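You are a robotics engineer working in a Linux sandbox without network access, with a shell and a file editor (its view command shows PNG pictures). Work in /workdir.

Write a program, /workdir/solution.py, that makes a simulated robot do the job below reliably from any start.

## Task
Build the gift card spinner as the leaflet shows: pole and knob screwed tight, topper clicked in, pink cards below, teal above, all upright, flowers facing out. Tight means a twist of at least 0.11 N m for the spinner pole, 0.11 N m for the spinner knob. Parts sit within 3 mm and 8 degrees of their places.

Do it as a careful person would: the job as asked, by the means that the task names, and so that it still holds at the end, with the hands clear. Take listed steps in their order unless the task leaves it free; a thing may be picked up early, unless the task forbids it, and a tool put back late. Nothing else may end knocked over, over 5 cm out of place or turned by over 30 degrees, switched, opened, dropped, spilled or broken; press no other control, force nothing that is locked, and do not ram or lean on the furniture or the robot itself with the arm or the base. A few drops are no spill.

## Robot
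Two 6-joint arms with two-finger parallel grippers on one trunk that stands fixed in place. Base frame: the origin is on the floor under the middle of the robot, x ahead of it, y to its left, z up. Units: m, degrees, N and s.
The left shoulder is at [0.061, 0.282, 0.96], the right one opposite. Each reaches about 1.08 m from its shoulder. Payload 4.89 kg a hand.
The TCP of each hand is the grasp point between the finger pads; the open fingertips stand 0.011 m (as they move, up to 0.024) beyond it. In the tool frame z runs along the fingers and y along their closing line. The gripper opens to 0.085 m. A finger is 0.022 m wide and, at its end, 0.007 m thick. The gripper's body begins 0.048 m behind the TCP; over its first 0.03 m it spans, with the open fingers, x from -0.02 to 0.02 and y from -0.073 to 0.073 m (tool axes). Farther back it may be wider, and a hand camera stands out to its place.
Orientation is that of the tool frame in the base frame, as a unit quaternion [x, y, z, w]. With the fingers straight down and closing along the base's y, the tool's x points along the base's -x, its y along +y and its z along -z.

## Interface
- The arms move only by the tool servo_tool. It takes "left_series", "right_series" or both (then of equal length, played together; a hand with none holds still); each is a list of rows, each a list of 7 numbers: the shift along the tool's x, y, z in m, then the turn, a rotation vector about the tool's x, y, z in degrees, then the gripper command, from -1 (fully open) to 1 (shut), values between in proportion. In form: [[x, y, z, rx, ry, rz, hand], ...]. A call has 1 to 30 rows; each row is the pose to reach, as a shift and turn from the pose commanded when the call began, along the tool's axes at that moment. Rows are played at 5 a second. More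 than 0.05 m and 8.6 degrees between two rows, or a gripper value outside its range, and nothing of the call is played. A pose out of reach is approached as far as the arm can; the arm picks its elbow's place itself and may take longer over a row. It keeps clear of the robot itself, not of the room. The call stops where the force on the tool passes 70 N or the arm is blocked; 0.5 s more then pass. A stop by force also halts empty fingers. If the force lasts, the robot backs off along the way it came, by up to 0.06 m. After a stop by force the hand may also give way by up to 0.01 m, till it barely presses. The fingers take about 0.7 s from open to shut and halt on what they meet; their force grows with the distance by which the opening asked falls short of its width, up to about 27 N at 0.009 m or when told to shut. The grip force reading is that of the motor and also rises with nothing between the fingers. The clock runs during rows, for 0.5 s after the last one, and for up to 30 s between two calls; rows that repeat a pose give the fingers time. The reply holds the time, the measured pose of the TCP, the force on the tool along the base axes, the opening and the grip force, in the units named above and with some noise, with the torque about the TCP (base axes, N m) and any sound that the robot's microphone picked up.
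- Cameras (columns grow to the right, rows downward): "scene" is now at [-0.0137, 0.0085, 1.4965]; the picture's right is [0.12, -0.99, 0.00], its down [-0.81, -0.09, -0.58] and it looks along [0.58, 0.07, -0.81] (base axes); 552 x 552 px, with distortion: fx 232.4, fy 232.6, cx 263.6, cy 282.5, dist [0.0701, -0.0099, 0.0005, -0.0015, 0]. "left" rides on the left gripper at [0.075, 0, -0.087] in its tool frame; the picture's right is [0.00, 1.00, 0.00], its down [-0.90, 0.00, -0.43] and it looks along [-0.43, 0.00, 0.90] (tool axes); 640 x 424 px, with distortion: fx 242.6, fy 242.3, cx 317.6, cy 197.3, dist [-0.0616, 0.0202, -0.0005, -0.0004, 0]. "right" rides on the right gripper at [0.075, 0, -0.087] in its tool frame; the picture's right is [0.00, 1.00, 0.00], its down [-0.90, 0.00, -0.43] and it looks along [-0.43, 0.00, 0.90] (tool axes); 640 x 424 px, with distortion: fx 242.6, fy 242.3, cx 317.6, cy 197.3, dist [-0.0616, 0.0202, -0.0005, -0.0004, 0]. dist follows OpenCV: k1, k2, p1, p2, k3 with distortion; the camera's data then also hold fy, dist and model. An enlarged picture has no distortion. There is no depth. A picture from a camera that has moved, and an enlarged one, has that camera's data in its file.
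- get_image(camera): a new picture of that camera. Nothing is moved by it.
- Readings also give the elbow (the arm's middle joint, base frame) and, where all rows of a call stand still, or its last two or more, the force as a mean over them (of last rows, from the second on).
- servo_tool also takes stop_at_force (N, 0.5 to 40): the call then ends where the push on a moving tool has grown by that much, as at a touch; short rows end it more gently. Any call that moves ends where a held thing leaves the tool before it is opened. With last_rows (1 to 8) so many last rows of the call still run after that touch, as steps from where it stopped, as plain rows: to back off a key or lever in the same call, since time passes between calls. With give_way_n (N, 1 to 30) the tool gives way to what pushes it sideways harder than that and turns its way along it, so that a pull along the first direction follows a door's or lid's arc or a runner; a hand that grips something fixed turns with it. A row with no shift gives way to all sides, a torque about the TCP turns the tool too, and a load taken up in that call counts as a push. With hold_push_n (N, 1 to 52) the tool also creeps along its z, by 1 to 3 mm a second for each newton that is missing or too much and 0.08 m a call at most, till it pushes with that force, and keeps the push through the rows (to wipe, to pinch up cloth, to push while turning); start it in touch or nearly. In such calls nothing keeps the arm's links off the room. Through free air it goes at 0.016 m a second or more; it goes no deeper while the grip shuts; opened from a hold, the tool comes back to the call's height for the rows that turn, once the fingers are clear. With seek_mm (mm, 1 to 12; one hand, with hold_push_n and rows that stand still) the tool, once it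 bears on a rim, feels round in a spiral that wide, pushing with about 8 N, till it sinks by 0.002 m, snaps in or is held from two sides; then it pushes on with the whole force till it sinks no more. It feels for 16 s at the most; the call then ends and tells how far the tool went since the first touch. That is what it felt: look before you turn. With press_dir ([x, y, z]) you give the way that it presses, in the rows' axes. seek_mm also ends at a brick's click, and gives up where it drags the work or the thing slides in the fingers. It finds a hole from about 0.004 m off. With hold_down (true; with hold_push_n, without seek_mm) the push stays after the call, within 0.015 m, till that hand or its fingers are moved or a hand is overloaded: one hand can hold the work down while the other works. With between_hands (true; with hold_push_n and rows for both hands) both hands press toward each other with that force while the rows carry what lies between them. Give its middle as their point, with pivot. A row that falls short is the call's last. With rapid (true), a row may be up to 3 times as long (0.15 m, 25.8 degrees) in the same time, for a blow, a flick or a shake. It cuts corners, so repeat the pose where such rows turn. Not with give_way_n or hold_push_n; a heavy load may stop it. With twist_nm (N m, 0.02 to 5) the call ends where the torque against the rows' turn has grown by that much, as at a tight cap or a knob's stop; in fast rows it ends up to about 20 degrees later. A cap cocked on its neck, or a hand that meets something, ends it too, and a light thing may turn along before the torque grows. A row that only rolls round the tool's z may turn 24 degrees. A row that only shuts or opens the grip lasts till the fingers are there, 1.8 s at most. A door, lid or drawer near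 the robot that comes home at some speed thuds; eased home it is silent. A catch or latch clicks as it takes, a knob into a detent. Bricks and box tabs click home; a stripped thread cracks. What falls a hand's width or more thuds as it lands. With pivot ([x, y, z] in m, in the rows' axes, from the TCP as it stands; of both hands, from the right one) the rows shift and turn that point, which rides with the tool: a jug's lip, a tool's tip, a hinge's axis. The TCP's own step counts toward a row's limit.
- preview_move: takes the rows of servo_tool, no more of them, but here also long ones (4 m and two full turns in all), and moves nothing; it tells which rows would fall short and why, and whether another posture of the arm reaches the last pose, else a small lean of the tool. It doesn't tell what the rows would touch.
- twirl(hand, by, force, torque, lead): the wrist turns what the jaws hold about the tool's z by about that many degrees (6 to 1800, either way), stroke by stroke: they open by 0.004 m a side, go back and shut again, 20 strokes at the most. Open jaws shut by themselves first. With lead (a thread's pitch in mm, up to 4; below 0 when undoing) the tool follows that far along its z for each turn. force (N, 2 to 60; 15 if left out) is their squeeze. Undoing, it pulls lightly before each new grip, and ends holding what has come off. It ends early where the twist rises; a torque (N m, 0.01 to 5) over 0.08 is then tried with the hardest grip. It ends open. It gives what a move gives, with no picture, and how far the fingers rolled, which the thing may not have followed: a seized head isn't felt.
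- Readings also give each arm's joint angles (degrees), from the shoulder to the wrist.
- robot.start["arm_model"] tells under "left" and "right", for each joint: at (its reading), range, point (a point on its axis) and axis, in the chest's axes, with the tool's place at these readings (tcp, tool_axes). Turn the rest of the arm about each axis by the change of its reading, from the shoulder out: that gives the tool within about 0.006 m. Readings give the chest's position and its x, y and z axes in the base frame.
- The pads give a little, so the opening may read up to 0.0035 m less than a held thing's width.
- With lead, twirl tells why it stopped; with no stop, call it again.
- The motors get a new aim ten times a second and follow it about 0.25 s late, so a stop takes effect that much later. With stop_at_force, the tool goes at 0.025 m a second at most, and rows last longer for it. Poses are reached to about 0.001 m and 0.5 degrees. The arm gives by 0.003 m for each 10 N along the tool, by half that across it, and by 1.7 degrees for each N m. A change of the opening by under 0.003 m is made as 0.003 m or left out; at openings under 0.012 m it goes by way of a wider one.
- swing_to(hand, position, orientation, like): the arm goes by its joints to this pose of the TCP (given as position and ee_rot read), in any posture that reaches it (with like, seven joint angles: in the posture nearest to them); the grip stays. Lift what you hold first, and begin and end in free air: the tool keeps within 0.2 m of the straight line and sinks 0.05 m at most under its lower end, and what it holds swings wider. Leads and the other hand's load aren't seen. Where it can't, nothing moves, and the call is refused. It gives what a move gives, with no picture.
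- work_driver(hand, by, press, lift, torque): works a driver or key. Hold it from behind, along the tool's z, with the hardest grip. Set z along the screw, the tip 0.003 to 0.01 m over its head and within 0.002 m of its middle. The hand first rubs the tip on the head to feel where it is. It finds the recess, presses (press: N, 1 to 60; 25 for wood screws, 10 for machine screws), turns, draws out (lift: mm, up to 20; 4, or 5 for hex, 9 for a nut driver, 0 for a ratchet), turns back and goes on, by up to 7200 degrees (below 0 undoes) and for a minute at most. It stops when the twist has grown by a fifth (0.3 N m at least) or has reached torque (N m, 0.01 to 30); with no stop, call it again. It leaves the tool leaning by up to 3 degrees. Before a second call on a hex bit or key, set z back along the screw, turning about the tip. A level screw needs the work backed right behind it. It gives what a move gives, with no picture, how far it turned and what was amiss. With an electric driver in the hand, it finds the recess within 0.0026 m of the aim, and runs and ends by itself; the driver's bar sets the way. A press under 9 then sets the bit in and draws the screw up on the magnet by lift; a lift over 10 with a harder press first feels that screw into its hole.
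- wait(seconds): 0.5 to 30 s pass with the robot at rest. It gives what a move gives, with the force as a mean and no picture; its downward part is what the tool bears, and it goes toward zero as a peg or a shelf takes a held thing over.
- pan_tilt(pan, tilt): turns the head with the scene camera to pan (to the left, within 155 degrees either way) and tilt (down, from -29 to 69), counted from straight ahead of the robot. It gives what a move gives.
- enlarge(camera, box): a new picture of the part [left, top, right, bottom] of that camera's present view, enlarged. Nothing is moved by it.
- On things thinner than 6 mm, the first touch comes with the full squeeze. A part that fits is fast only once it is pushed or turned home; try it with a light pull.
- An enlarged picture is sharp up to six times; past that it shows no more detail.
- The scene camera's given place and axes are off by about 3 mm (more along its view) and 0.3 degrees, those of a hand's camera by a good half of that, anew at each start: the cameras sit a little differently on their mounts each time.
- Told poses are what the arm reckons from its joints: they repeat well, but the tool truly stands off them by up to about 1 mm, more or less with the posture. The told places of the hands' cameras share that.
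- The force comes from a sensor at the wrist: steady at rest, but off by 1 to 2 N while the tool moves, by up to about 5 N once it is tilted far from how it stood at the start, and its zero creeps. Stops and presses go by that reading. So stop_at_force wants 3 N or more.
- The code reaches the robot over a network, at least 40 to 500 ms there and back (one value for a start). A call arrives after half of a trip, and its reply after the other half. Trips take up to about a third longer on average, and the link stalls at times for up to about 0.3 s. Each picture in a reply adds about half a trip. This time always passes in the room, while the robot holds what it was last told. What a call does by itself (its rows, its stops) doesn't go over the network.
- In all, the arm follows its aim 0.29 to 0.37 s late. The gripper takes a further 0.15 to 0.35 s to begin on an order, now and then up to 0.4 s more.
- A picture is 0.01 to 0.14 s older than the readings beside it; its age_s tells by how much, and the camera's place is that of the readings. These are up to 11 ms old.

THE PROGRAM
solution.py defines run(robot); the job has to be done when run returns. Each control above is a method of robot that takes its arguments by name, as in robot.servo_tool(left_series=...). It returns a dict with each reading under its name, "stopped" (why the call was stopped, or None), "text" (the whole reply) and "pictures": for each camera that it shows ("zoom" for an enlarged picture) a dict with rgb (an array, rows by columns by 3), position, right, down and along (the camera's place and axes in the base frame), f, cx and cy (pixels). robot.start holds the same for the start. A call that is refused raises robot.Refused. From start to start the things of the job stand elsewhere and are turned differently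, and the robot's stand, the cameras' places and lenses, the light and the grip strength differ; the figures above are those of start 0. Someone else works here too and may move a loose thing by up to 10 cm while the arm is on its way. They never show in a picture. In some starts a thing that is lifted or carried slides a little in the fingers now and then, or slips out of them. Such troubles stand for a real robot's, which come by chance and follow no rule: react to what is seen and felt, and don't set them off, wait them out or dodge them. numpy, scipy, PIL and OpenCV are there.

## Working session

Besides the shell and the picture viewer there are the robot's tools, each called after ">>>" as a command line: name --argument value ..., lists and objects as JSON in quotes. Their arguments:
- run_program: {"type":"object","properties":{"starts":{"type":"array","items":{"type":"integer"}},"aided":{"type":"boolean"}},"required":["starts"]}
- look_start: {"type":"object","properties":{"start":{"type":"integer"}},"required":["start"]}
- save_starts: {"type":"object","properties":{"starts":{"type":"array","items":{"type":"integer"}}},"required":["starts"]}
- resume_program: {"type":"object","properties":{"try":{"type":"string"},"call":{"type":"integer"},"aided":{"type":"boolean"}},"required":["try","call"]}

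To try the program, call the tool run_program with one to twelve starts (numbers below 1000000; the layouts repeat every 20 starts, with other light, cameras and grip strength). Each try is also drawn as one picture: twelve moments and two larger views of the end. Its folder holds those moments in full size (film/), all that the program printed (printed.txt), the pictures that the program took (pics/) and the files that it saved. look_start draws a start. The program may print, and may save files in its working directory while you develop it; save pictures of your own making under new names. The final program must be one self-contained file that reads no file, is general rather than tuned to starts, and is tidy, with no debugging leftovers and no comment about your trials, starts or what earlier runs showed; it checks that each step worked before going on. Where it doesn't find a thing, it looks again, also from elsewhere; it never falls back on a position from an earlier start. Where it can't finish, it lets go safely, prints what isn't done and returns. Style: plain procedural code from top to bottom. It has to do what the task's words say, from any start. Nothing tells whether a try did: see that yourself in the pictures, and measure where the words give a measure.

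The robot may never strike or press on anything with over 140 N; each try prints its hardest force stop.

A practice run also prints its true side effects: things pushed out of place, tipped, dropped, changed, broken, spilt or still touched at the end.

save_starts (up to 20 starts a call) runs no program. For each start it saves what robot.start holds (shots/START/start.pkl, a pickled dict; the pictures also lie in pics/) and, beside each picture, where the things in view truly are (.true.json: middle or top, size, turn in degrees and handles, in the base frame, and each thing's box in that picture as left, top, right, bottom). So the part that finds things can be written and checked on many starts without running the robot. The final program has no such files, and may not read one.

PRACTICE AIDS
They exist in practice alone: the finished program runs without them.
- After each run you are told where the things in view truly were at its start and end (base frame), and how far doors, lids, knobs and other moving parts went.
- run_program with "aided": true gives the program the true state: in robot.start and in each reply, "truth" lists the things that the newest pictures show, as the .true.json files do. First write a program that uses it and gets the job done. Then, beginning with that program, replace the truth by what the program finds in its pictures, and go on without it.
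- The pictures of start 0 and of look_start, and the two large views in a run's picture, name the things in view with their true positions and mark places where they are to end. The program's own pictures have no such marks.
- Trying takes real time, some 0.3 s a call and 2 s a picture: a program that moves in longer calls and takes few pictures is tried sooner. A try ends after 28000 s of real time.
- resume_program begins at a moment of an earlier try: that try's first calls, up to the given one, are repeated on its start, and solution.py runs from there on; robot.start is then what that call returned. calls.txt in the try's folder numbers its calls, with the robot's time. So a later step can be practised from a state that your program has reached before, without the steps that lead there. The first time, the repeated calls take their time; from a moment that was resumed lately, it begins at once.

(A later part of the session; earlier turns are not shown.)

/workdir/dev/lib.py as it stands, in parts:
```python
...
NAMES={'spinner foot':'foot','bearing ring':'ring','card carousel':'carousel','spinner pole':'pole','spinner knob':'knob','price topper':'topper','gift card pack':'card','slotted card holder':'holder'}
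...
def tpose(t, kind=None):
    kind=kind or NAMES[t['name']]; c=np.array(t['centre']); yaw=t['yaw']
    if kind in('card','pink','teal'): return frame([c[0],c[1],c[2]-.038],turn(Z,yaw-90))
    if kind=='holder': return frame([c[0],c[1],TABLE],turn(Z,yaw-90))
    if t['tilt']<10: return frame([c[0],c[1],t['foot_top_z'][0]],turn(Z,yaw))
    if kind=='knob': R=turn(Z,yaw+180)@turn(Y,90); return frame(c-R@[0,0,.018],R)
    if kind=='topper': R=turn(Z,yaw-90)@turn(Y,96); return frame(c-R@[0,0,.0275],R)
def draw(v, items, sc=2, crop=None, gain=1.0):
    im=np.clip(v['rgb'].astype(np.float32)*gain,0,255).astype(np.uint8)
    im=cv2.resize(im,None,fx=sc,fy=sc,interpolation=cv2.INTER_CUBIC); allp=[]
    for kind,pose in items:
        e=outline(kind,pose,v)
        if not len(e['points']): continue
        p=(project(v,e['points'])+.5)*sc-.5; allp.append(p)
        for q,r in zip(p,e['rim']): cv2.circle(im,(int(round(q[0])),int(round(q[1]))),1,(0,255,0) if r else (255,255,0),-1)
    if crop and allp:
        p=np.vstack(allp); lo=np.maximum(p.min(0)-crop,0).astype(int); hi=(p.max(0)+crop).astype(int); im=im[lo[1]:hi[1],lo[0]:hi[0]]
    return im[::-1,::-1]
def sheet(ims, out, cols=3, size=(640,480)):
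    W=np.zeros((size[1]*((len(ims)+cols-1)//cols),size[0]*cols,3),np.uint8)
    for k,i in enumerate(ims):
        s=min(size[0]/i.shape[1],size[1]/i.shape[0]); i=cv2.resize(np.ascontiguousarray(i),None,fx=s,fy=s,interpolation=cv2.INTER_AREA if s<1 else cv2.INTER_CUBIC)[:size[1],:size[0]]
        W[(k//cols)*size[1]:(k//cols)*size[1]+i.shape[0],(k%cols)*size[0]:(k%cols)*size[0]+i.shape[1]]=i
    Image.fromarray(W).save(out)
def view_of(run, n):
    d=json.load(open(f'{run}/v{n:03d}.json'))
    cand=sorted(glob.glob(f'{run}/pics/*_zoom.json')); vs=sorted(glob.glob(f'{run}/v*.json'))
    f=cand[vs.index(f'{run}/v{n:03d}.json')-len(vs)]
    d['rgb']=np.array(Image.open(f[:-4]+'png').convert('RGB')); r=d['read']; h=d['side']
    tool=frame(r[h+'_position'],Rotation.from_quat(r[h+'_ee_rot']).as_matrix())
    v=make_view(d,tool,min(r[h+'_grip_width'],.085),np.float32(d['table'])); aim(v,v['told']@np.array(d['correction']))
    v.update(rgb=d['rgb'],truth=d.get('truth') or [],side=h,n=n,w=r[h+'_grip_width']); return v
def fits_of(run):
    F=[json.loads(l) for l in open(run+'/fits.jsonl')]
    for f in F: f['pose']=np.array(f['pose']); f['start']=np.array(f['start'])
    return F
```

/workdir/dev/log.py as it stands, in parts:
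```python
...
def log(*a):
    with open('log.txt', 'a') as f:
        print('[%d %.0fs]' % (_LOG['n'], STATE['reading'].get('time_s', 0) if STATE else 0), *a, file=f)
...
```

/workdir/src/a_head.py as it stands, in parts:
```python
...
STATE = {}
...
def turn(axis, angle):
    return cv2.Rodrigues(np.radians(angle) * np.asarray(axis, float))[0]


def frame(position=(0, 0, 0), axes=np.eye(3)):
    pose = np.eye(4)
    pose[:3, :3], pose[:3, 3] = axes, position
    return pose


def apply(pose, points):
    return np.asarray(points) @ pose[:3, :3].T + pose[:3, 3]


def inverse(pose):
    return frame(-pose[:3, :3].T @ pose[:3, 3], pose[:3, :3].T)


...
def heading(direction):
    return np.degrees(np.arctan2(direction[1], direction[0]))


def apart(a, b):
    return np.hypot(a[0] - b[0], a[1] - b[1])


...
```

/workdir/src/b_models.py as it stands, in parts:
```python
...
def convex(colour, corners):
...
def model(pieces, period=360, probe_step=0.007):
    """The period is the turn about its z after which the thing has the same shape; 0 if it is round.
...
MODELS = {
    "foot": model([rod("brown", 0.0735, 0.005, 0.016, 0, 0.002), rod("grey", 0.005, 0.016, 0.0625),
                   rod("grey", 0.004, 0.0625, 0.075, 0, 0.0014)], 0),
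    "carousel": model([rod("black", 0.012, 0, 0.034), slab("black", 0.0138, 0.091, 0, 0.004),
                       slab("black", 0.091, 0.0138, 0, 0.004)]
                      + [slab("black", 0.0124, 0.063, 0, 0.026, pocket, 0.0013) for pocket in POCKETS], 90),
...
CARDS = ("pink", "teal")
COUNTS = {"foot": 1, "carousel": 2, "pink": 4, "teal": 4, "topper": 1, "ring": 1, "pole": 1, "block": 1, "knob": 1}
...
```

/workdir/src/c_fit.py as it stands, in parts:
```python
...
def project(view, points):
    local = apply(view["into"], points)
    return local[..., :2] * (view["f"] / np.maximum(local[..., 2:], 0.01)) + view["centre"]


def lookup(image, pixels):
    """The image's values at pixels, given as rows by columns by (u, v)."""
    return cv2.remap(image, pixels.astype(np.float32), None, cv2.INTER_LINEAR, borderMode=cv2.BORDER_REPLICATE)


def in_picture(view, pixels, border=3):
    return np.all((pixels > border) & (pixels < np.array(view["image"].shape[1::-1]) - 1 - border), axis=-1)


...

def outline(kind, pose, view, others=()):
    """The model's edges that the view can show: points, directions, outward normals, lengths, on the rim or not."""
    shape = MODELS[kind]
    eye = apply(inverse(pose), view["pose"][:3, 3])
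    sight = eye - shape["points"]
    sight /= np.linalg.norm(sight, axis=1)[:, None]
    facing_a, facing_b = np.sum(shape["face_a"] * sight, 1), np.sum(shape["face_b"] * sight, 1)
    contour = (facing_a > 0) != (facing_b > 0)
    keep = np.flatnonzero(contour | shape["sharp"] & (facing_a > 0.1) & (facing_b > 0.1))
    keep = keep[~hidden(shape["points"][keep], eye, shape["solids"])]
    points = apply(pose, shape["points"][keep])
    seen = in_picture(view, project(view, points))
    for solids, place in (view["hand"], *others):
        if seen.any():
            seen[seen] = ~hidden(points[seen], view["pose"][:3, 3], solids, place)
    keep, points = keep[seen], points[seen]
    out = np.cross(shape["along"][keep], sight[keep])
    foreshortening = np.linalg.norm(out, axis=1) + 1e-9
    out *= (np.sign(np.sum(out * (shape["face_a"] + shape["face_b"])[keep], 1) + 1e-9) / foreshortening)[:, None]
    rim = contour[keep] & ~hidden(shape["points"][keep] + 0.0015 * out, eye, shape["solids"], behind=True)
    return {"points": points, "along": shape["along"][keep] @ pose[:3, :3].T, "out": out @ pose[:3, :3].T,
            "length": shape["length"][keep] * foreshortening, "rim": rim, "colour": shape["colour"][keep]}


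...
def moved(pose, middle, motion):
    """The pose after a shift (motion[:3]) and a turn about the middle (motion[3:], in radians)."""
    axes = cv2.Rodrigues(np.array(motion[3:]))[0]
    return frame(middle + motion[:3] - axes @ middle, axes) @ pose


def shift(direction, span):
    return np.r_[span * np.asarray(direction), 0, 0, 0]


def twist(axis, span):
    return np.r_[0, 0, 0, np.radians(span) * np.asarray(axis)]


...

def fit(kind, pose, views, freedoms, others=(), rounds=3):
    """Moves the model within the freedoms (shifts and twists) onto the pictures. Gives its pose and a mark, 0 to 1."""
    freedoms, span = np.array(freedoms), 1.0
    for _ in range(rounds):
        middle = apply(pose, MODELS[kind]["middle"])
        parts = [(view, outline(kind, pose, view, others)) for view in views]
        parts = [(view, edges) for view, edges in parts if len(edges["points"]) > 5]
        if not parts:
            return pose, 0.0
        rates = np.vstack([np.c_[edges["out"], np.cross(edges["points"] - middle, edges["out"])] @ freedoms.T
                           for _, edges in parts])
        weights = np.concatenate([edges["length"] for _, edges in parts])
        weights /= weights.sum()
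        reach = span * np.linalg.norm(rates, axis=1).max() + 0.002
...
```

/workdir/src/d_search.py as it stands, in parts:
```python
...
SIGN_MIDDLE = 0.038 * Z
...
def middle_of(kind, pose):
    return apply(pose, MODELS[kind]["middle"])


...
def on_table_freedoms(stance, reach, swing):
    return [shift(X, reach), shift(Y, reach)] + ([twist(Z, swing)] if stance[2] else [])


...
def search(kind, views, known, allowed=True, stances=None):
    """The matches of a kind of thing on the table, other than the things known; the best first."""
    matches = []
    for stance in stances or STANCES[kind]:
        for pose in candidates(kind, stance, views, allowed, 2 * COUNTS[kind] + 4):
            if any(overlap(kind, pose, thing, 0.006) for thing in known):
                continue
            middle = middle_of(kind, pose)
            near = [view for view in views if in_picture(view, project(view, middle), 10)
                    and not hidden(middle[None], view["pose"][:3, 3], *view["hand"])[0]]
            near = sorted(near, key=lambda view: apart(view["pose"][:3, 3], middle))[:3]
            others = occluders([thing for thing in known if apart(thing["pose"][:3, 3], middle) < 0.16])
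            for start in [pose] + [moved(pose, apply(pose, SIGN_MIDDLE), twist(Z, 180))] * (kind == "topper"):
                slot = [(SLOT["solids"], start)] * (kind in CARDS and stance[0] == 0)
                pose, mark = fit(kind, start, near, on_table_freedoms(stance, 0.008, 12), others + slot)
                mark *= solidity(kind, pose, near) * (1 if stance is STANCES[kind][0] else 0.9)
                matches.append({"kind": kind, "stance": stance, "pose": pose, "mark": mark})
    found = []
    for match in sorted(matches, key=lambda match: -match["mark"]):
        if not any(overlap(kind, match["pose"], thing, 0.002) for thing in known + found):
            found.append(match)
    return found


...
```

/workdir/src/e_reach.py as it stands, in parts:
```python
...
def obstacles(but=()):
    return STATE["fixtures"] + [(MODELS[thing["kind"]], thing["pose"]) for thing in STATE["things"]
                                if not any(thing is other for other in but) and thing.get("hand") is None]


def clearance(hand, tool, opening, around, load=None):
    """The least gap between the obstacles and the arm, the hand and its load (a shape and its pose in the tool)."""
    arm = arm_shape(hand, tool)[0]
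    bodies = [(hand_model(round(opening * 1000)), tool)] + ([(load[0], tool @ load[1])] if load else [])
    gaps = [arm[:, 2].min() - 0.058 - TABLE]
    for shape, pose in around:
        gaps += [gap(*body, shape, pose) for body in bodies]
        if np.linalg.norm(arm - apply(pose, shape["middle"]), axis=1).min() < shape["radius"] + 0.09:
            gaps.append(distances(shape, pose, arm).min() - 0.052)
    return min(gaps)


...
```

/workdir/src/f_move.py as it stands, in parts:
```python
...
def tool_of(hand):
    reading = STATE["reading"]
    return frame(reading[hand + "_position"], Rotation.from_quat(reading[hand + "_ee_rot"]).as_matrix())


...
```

View /workdir/m.png

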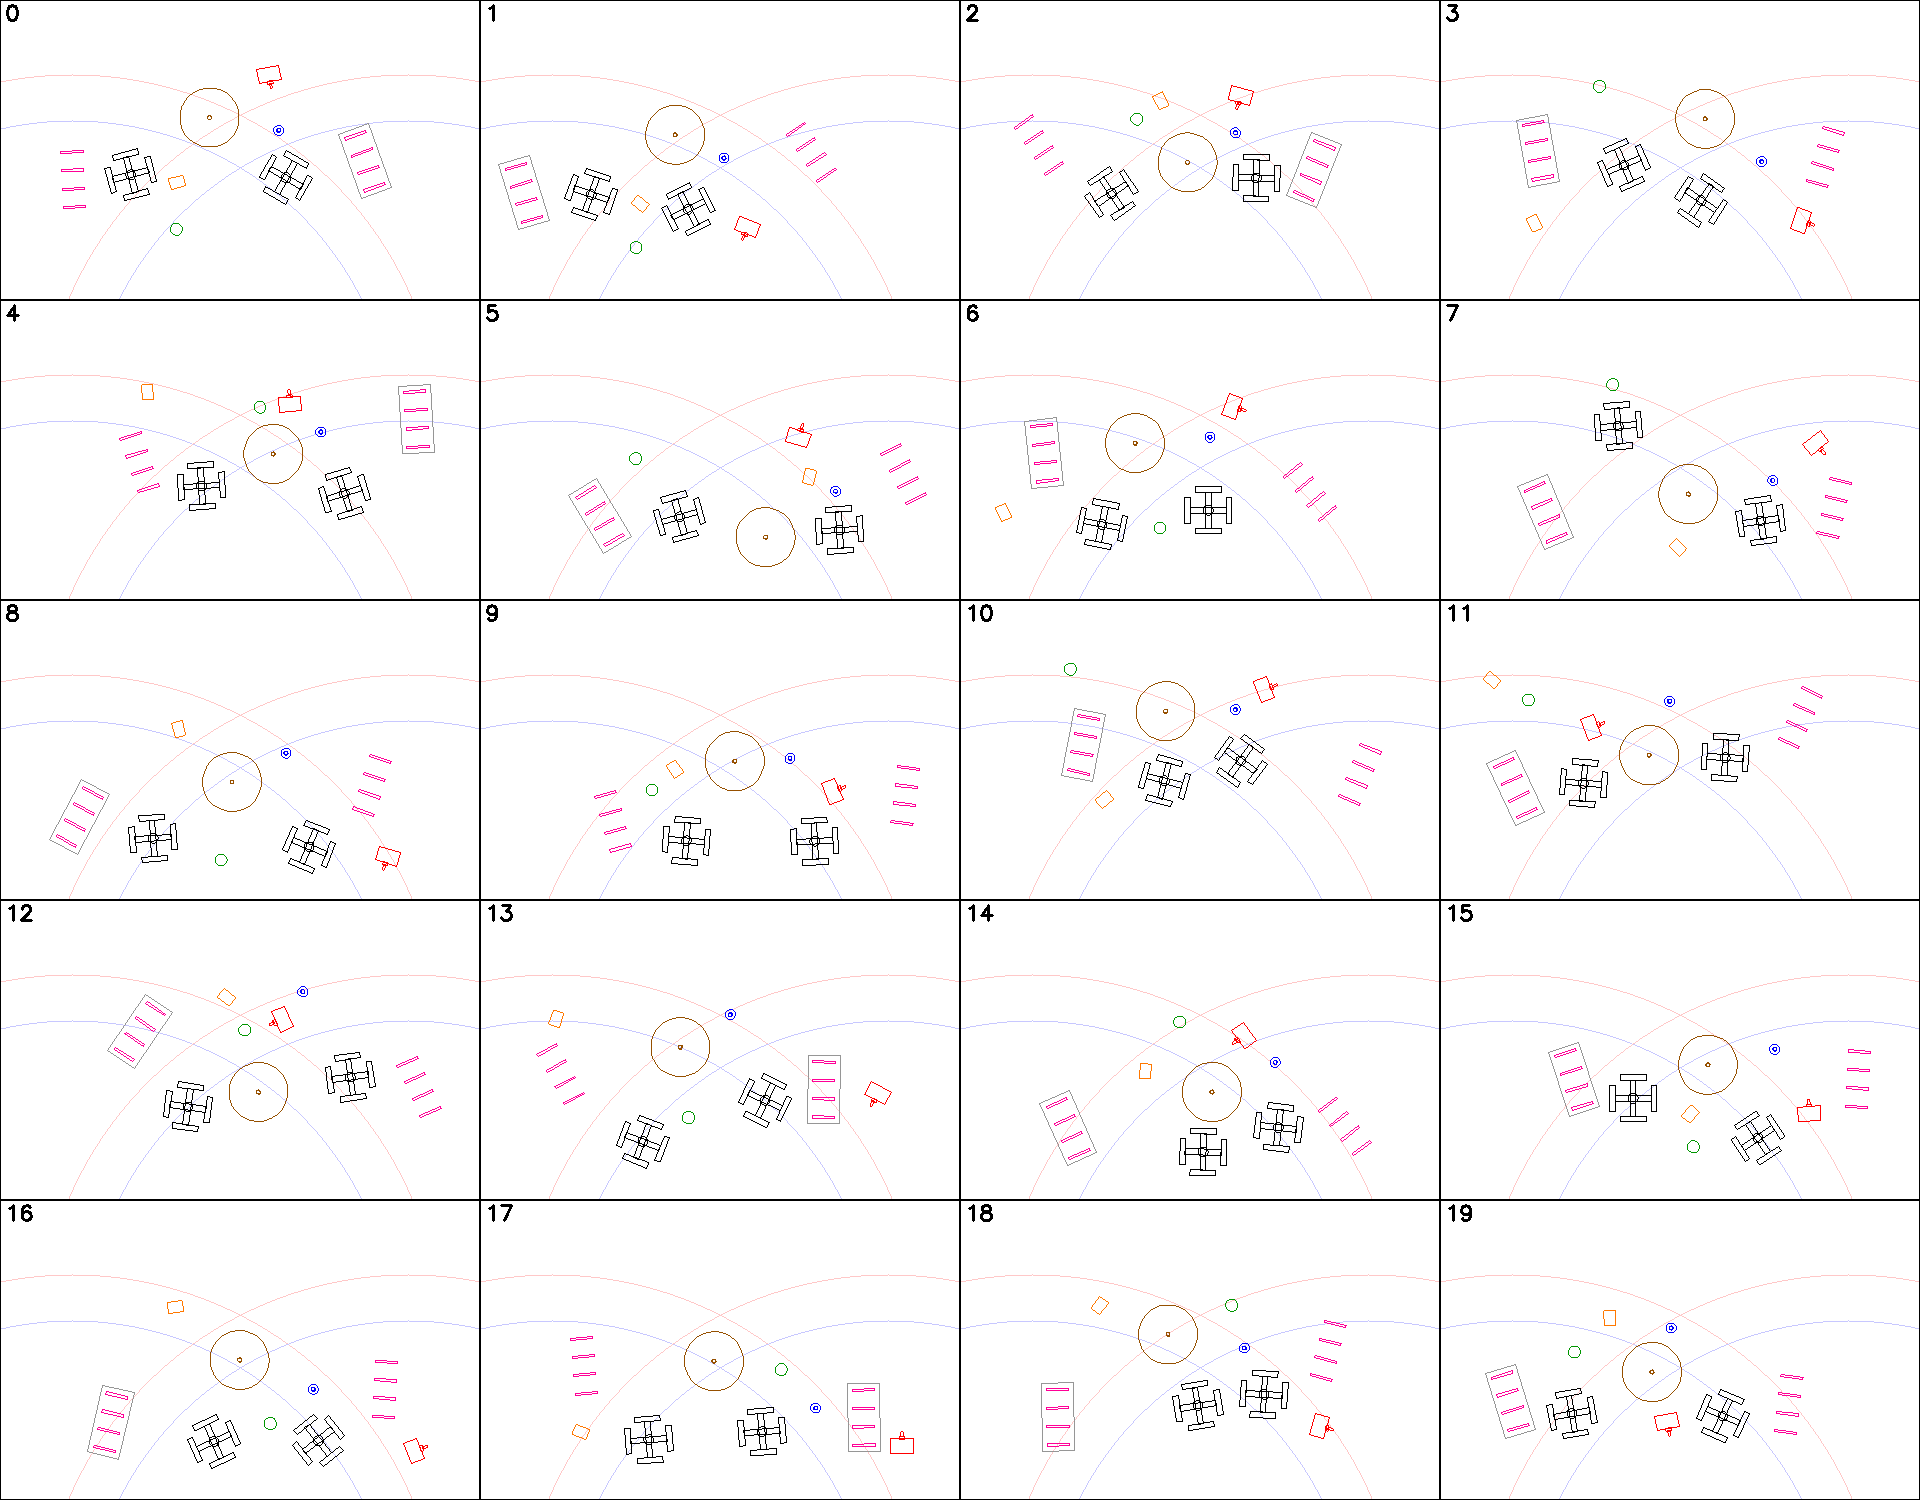

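```bash
cd /workdir; for r in runs/011_*; do echo $r $(grep -E "fit (knob|topper)" $r/log.txt | awk '{print $4,$5}' | tr '\n' ' '); done; cat > dev/t8.py <<'E'
exec(open('/workdir/dev/lib.py').read())
ims=[]
for r in sorted(glob.glob('runs/011_*')):
    for f in fits_of(r):
        if f['kind']=='knob':
            v=view_of(r,f['views'][0]); ims.append(np.clip(v['rgb']*1.5,0,255).astype(np.uint8)[::-1,::-1]); print(r,f['views'],v['rgb'].shape,v['f'])
sheet(ims[:15],'m.png',3,(500,330))
E
python dev/t8.py
```

```text
runs/011_start0 knob [108] knob [113] knob [118]
runs/011_start1
runs/011_start10 knob [79] knob [85] knob [90]
runs/011_start11 topper [76] topper [78] topper [83]
runs/011_start12 topper [72] topper [77] topper [82]
runs/011_start13 knob [109] knob [114] knob [119]
runs/011_start3 topper [76] topper [81] topper [86] knob [108] knob [113] knob [116]
runs/011_start4 knob [99] knob [104] knob [109]
runs/011_start0 [108] (422, 640, 3) 1119.7
runs/011_start0 [113] (422, 640, 3) 1415.8
runs/011_start0 [118] (422, 640, 3) 1119.7
runs/011_start10 [79] (422, 640, 3) 1198.5
runs/011_start10 [85] (422, 640, 3) 1227.3
runs/011_start10 [90] (422, 640, 3) 1184.6
runs/011_start13 [109] (422, 640, 3) 1305.7
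runs/011_start13 [114] (422, 640, 3) 1157.8
runs/011_start13 [119] (422, 640, 3) 1289.2
runs/011_start3 [108] (422, 640, 3) 1198.5
runs/011_start3 [113] (422, 640, 3) 1132.1
runs/011_start3 [116] (422, 640, 3) 1184.6
runs/011_start4 [99] (422, 640, 3) 1339.9
runs/011_start4 [104] (422, 640, 3) 1131.0
runs/011_start4 [109] (422, 640, 3) 1305.7
```

View /workdir/m.png

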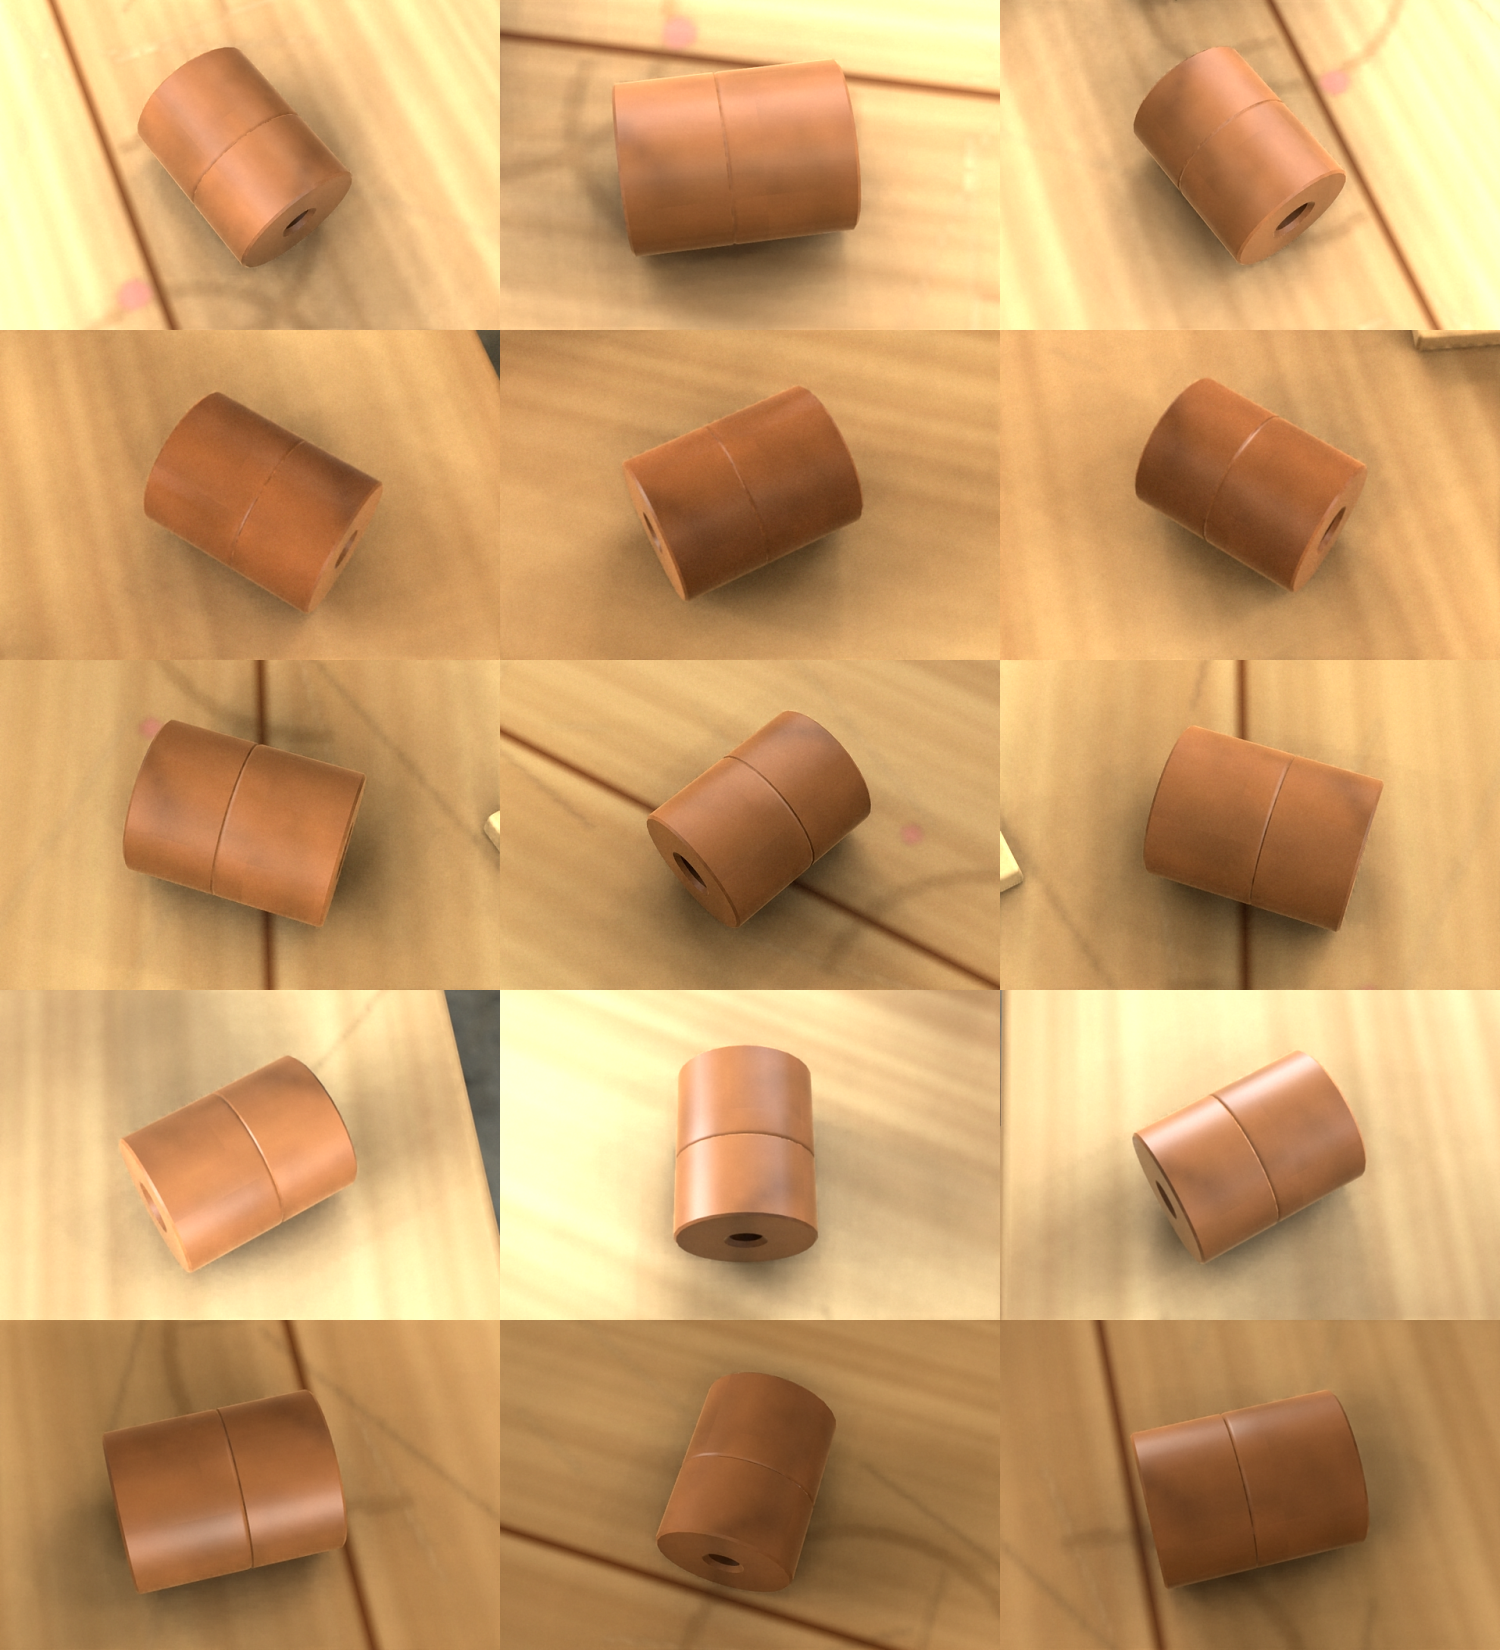

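```bash
cd /workdir; cat > dev/t8.py <<'E'
exec(open('/workdir/dev/lib.py').read())
ims=[]
for kind,n in (('pink',8),('topper',8)):
  k=[]
  for r in sorted(glob.glob('runs/011_*')):
    for f in fits_of(r):
        if f['kind']==kind:
            v=view_of(r,f['views'][0]); k.append(np.clip(v['rgb']*1.3,0,255).astype(np.uint8)[::-1,::-1])
  ims+=k[1::max(1,len(k)//n)][:n]
sheet(ims,'m.png',4,(440,300))
E
python dev/t8.py
```

```text
(no output)
```

View /workdir/m.png

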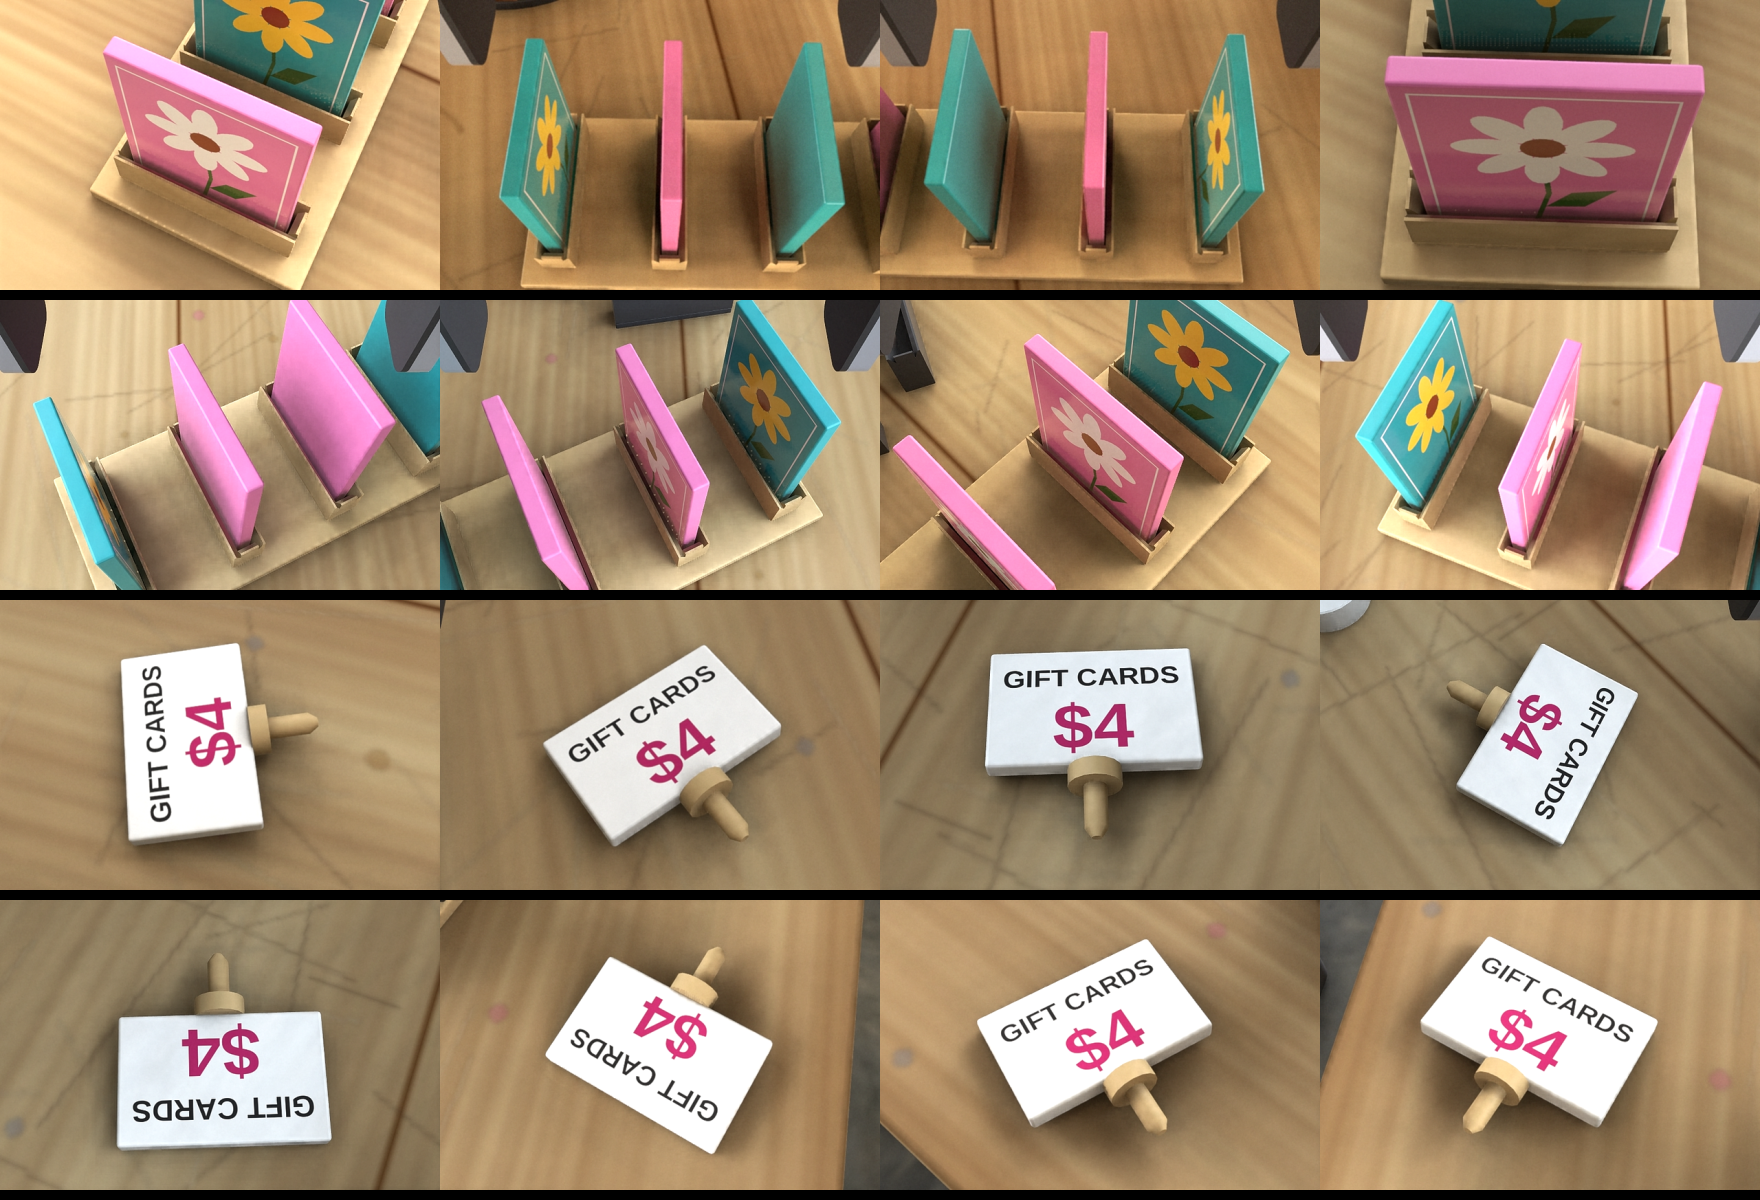

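```bash
cd /workdir; cp -r src src_ctx2; python - <<'E'
import re
p='src/c_fit.py'; s=open(p).read()
s=s.replace('''def outline(kind, pose, view, others=()):''','''def outline(shape, pose, view, others=()):''').replace('''    shape = MODELS[kind]
    eye = apply(inverse(pose)''','''    eye = apply(inverse(pose)''')
s=s.replace('def fit(kind, pose, views','def fit(shape, pose, views').replace('apply(pose, MODELS[kind]["middle"])','apply(pose, shape["middle"])').replace('outline(kind, pose, view, others)','outline(shape, pose, view, others)')
open(p,'w').write(s)
p='src/d_search.py'; s=open(p).read()
s=s.replace('fit(kind, start, near,','fit(MODELS[kind], start, near,')
open(p,'w').write(s)
p='dev/lib.py'; s=open(p).read()
s=s.replace('e=outline(kind,pose,v)','e=outline(MODELS[kind],pose,v)')
open(p,'w').write(s)
E
cat > src/d_track.py <<'E'
# ---------------------------------------------------------------- keeping track of things

def among(thing, things):
    return any(thing is other for other in things)


def things_that_are(state, *kinds):
    """The things that are "loose", "held" or "built" in, of these kinds or of any."""
    return [thing for thing in STATE["things"] if thing["state"] == state and thing["kind"] in (kinds or COUNTS)]


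def measure(things, views, freedoms):
    """Fits the things, as one body, to the pictures and moves them so if they are there. Gives the mark."""
    for thing in things_that_are("held"):
        thing["pose"] = tool_of(thing["hand"]) @ thing["held"]
    pose, shape = things[0]["pose"], MODELS[things[0]["kind"]]
    if len(things) > 1:
        shape = model([convex(piece["colour"], apply(inverse(pose) @ thing["pose"], piece["corners"]))
                       for thing in things for piece in MODELS[thing["kind"]]["pieces"]])
    others = [(other["solids"], place) for other, place in obstacles(things) + [
        (MODELS[thing["kind"]], thing["pose"]) for thing in things_that_are("held") if not among(thing, things)]
              if apart(apply(place, other["middle"]), pose[:3, 3]) < 0.2]
    found, mark = fit(shape, pose, views, freedoms, others)
    if mark > SEEN:
        for thing in things:
            thing["pose"] = found @ inverse(pose) @ thing["pose"]
    return mark


def seam_strengths(pose, view):
    """How plainly the knob shows its seam where it is to be, 20 mm from the threaded end, and 20 mm from the other."""
    facing = heading(apply(inverse(pose), view["pose"][:3, 3]))
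    heights = np.linspace(0.012, 0.024, 81)
    points = [[turn(Z, facing + angle) @ [0.0138, 0, height] for height in heights] for angle in range(-50, 51, 2)]
    light = lookup(view["image"], project(view, apply(pose, points))).mean(2)
    line = np.abs(ndimage.uniform_filter1d(light - ndimage.median_filter(light, (1, 13)), 7, axis=0)).mean(0)
    return [line[np.abs(heights - height) < 0.0013].max() for height in (0.02, 0.016)]


def flower_on(pose, view):
    """The share of the card's nearer face that the flower takes up, and the height of the flower's middle."""
    side = np.sign(apply(inverse(pose), view["pose"][:3, 3])[0])
    heights = np.linspace(0.02, 0.064, 30)
    points = [[(0.003 * side, y, z) for z in heights] for y in np.linspace(-0.018, 0.018, 25)]
    logs = np.log(lookup(view["image"], project(view, apply(pose, points))) + 0.03)
    hue = logs[..., 0] - logs[..., 1]
    petals = np.abs(hue - np.median(hue[[0, -1]])) > 0.25
    return side, petals.mean(), petals.sum(0) @ heights / max(petals.sum(), 1)


def put_right_way_round(thing, view):
    """Checks in a close picture which end or face of the thing is which. Tells whether it had been mistaken."""
    kind, pose = thing["kind"], thing["pose"]
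    if kind == "knob":
        here, there = seam_strengths(pose, view)
        other_way = pose @ frame(0.036 * Z, turn(Y, 180)) if there > here else None
    elif kind in CARDS:
        side, share, _ = flower_on(pose, view)
        other_way = pose @ frame(axes=turn(Z, 180)) if (share > 0.1) != (side > 0) else None
    elif kind == "topper":
        twin = {**thing, "pose": moved(pose, apply(pose, SIGN_MIDDLE), twist(Z, 180))}
        marks = [fit(MODELS[kind], each["pose"], [view], on_table_freedoms(each["pose"], kind, 0.003, 4)) for each in (thing, twin)]
        other_way = marks[1][0] if marks[1][1] > marks[0][1] else None
    else:
        other_way = None
    if other_way is not None:
        thing["pose"] = other_way
    return other_way is not None


E
cat > dev/t9.py <<'E'
exec(open('/workdir/dev/lib.py').read())
for r in sorted(glob.glob('runs/011_*')):
    for f in fits_of(r):
        k=f['kind']
        if k not in('knob','topper','pink'): continue
        v=view_of(r,f['views'][0]); p=f['pose']
        T=[t for t in v['truth'] if NAMES.get(t['name'])==(k if k!='pink' else 'card')]
        if not T: continue
        tp=tpose(min(T,key=lambda t:apart(t['centre'],middle_of(k,p))))
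        if k=='knob': print(r,k,'same' if tp[:3,2]@p[:3,2]>0 else 'flip',np.round(seam_strengths(p,v),4),'%.2f'%f['mark'])
        if k=='pink':
            out=[]
            for t in T:
                q=tpose(t); px=project(v,apply(q,[[0,-.02,.03],[0,.02,.03],[0,0,.07]]))
                if in_picture(v,px).all() and abs(apply(inverse(q),v['pose'][:3,3])[0])>.03:
                    q,m=fit(MODELS['pink'],q,[v],[shift(X,.003),shift(Y,.003),twist(Z,3)])
                    out.append(np.round(flower_on(q,v),3).tolist())
            print(r,k,out)
        if k=='topper':
            fr=[shift(X,.003),shift(Y,.003),twist(Z,4)]
            print(r,k,'same' if tp[:3,2]@p[:3,2]>0 else 'flip',[round(fit(MODELS[k],q,[v],fr)[1],2) for q in (p,moved(p,apply(p,SIGN_MIDDLE),twist(Z,180)))])
E
python dev/t9.py | sort -k2,2
```

```text
runs/011_start0 knob same [0.0469 0.0019] 0.64
runs/011_start0 knob same [0.0504 0.0019] 0.67
runs/011_start0 knob same [0.0681 0.0034] 0.68
runs/011_start10 knob same [0.0559 0.0074] 0.68
runs/011_start10 knob same [0.0827 0.0086] 0.67
runs/011_start10 knob same [0.0848 0.008 ] 0.72
runs/011_start13 knob flip [0.0037 0.1462] 0.65
runs/011_start13 knob flip [0.0038 0.192 ] 0.68
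runs/011_start13 knob flip [0.004  0.1898] 0.70
runs/011_start3 knob flip [0.0025 0.1578] 0.78
runs/011_start3 knob flip [0.0042 0.2597] 0.79
runs/011_start3 knob flip [0.0044 0.206 ] 0.70
runs/011_start4 knob flip [0.003  0.0952] 0.71
runs/011_start4 knob flip [0.0031 0.2746] 0.69
runs/011_start4 knob flip [0.1437 0.0028] 0.49
runs/011_start0 pink [[1.0, 0.413, 0.05]]
runs/011_start0 pink [[1.0, 0.441, 0.048]]
runs/011_start0 pink [[1.0, 0.443, 0.047]]
runs/011_start10 pink [[-1.0, 0.188, 0.028], [1.0, 0.517, 0.048]]
runs/011_start10 pink [[-1.0, 0.224, 0.028], [1.0, 0.5, 0.049]]
runs/011_start10 pink [[1.0, 0.467, 0.047]]
runs/011_start11 pink [[-1.0, 0.0, 0.0]]
runs/011_start11 pink [[1.0, 0.403, 0.049], [1.0, 0.536, 0.048]]
runs/011_start11 pink [[1.0, 0.444, 0.047]]
runs/011_start12 pink [[-1.0, 0.0, 0.0], [-1.0, 0.0, 0.0]]
runs/011_start12 pink [[1.0, 0.396, 0.048], [1.0, 0.551, 0.047]]
runs/011_start12 pink [[1.0, 0.433, 0.047]]
runs/011_start13 pink [[-1.0, 0.0, 0.0], [1.0, 0.52, 0.048]]
runs/011_start13 pink [[1.0, 0.447, 0.047], [1.0, 0.504, 0.047]]
runs/011_start13 pink [[1.0, 0.5, 0.047]]
runs/011_start3 pink [[-1.0, 0.0, 0.0]]
runs/011_start3 pink [[1.0, 0.46, 0.048], [1.0, 0.559, 0.047]]
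runs/011_start3 pink [[1.0, 0.533, 0.047]]
runs/011_start4 pink [[-1.0, 0.0, 0.0]]
runs/011_start4 pink [[1.0, 0.44, 0.048], [1.0, 0.537, 0.048]]
runs/011_start4 pink [[1.0, 0.452, 0.047]]
runs/011_start11 topper same [0.47, 0.34]
runs/011_start11 topper same [0.59, 0.45]
runs/011_start11 topper same [0.68, 0.36]
runs/011_start12 topper same [0.38, 0.44]
runs/011_start12 topper same [0.63, 0.38]
runs/011_start12 topper same [0.66, 0.46]
runs/011_start3 topper same [0.64, 0.41]
runs/011_start3 topper same [0.65, 0.31]
runs/011_start3 topper same [0.77, 0.4]
```

```bash
cd /workdir; cat > dev/t8.py <<'E'
exec(open('/workdir/dev/lib.py').read())
ims=[]
for r,k in (('runs/011_start4','knob'),('runs/011_start12','topper'),('runs/011_start11','topper')):
    for f in fits_of(r):
        if f['kind']==k:
            v=view_of(r,f['views'][0]); ims.append(draw(v,[(k,f['pose'])],2,None,1.2)); print(r,f['mark'],(f['pose']-f['start'])[:3,3], fit(MODELS[k],f['start'],[v],[shift(X,.012),shift(Y,.012),twist(Z,15)])[1])
sheet(ims,'m.png',3,(600,400))
E
python dev/t8.py
```

```text
runs/011_start4 0.6869201569824174 [ 0.002  -0.0013  0.    ] 0.680335362817409
runs/011_start4 0.7118180205335705 [0.002 0.    0.   ] 0.7121776926140835
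runs/011_start4 0.4937730519890459 [-0.002   0.0006  0.    ] 0.6363588858509606
runs/011_start12 0.39045777938159504 [-0.0014  0.0047  0.    ] 0.6139465889738237
runs/011_start12 0.46096129292157795 [-0.0001  0.0018  0.    ] 0.6392109260960721
runs/011_start12 0.48606622441938385 [-0.      0.0004  0.    ] 0.6701156508942427
runs/011_start11 0.49578880911244855 [-0.0003  0.0006  0.    ] 0.6910556987546816
runs/011_start11 0.4470746151905073 [-0.0001  0.0011  0.    ] 0.5911774171686424
runs/011_start11 0.38788371105606445 [-0.0005  0.001   0.    ] 0.4834754075421072
```

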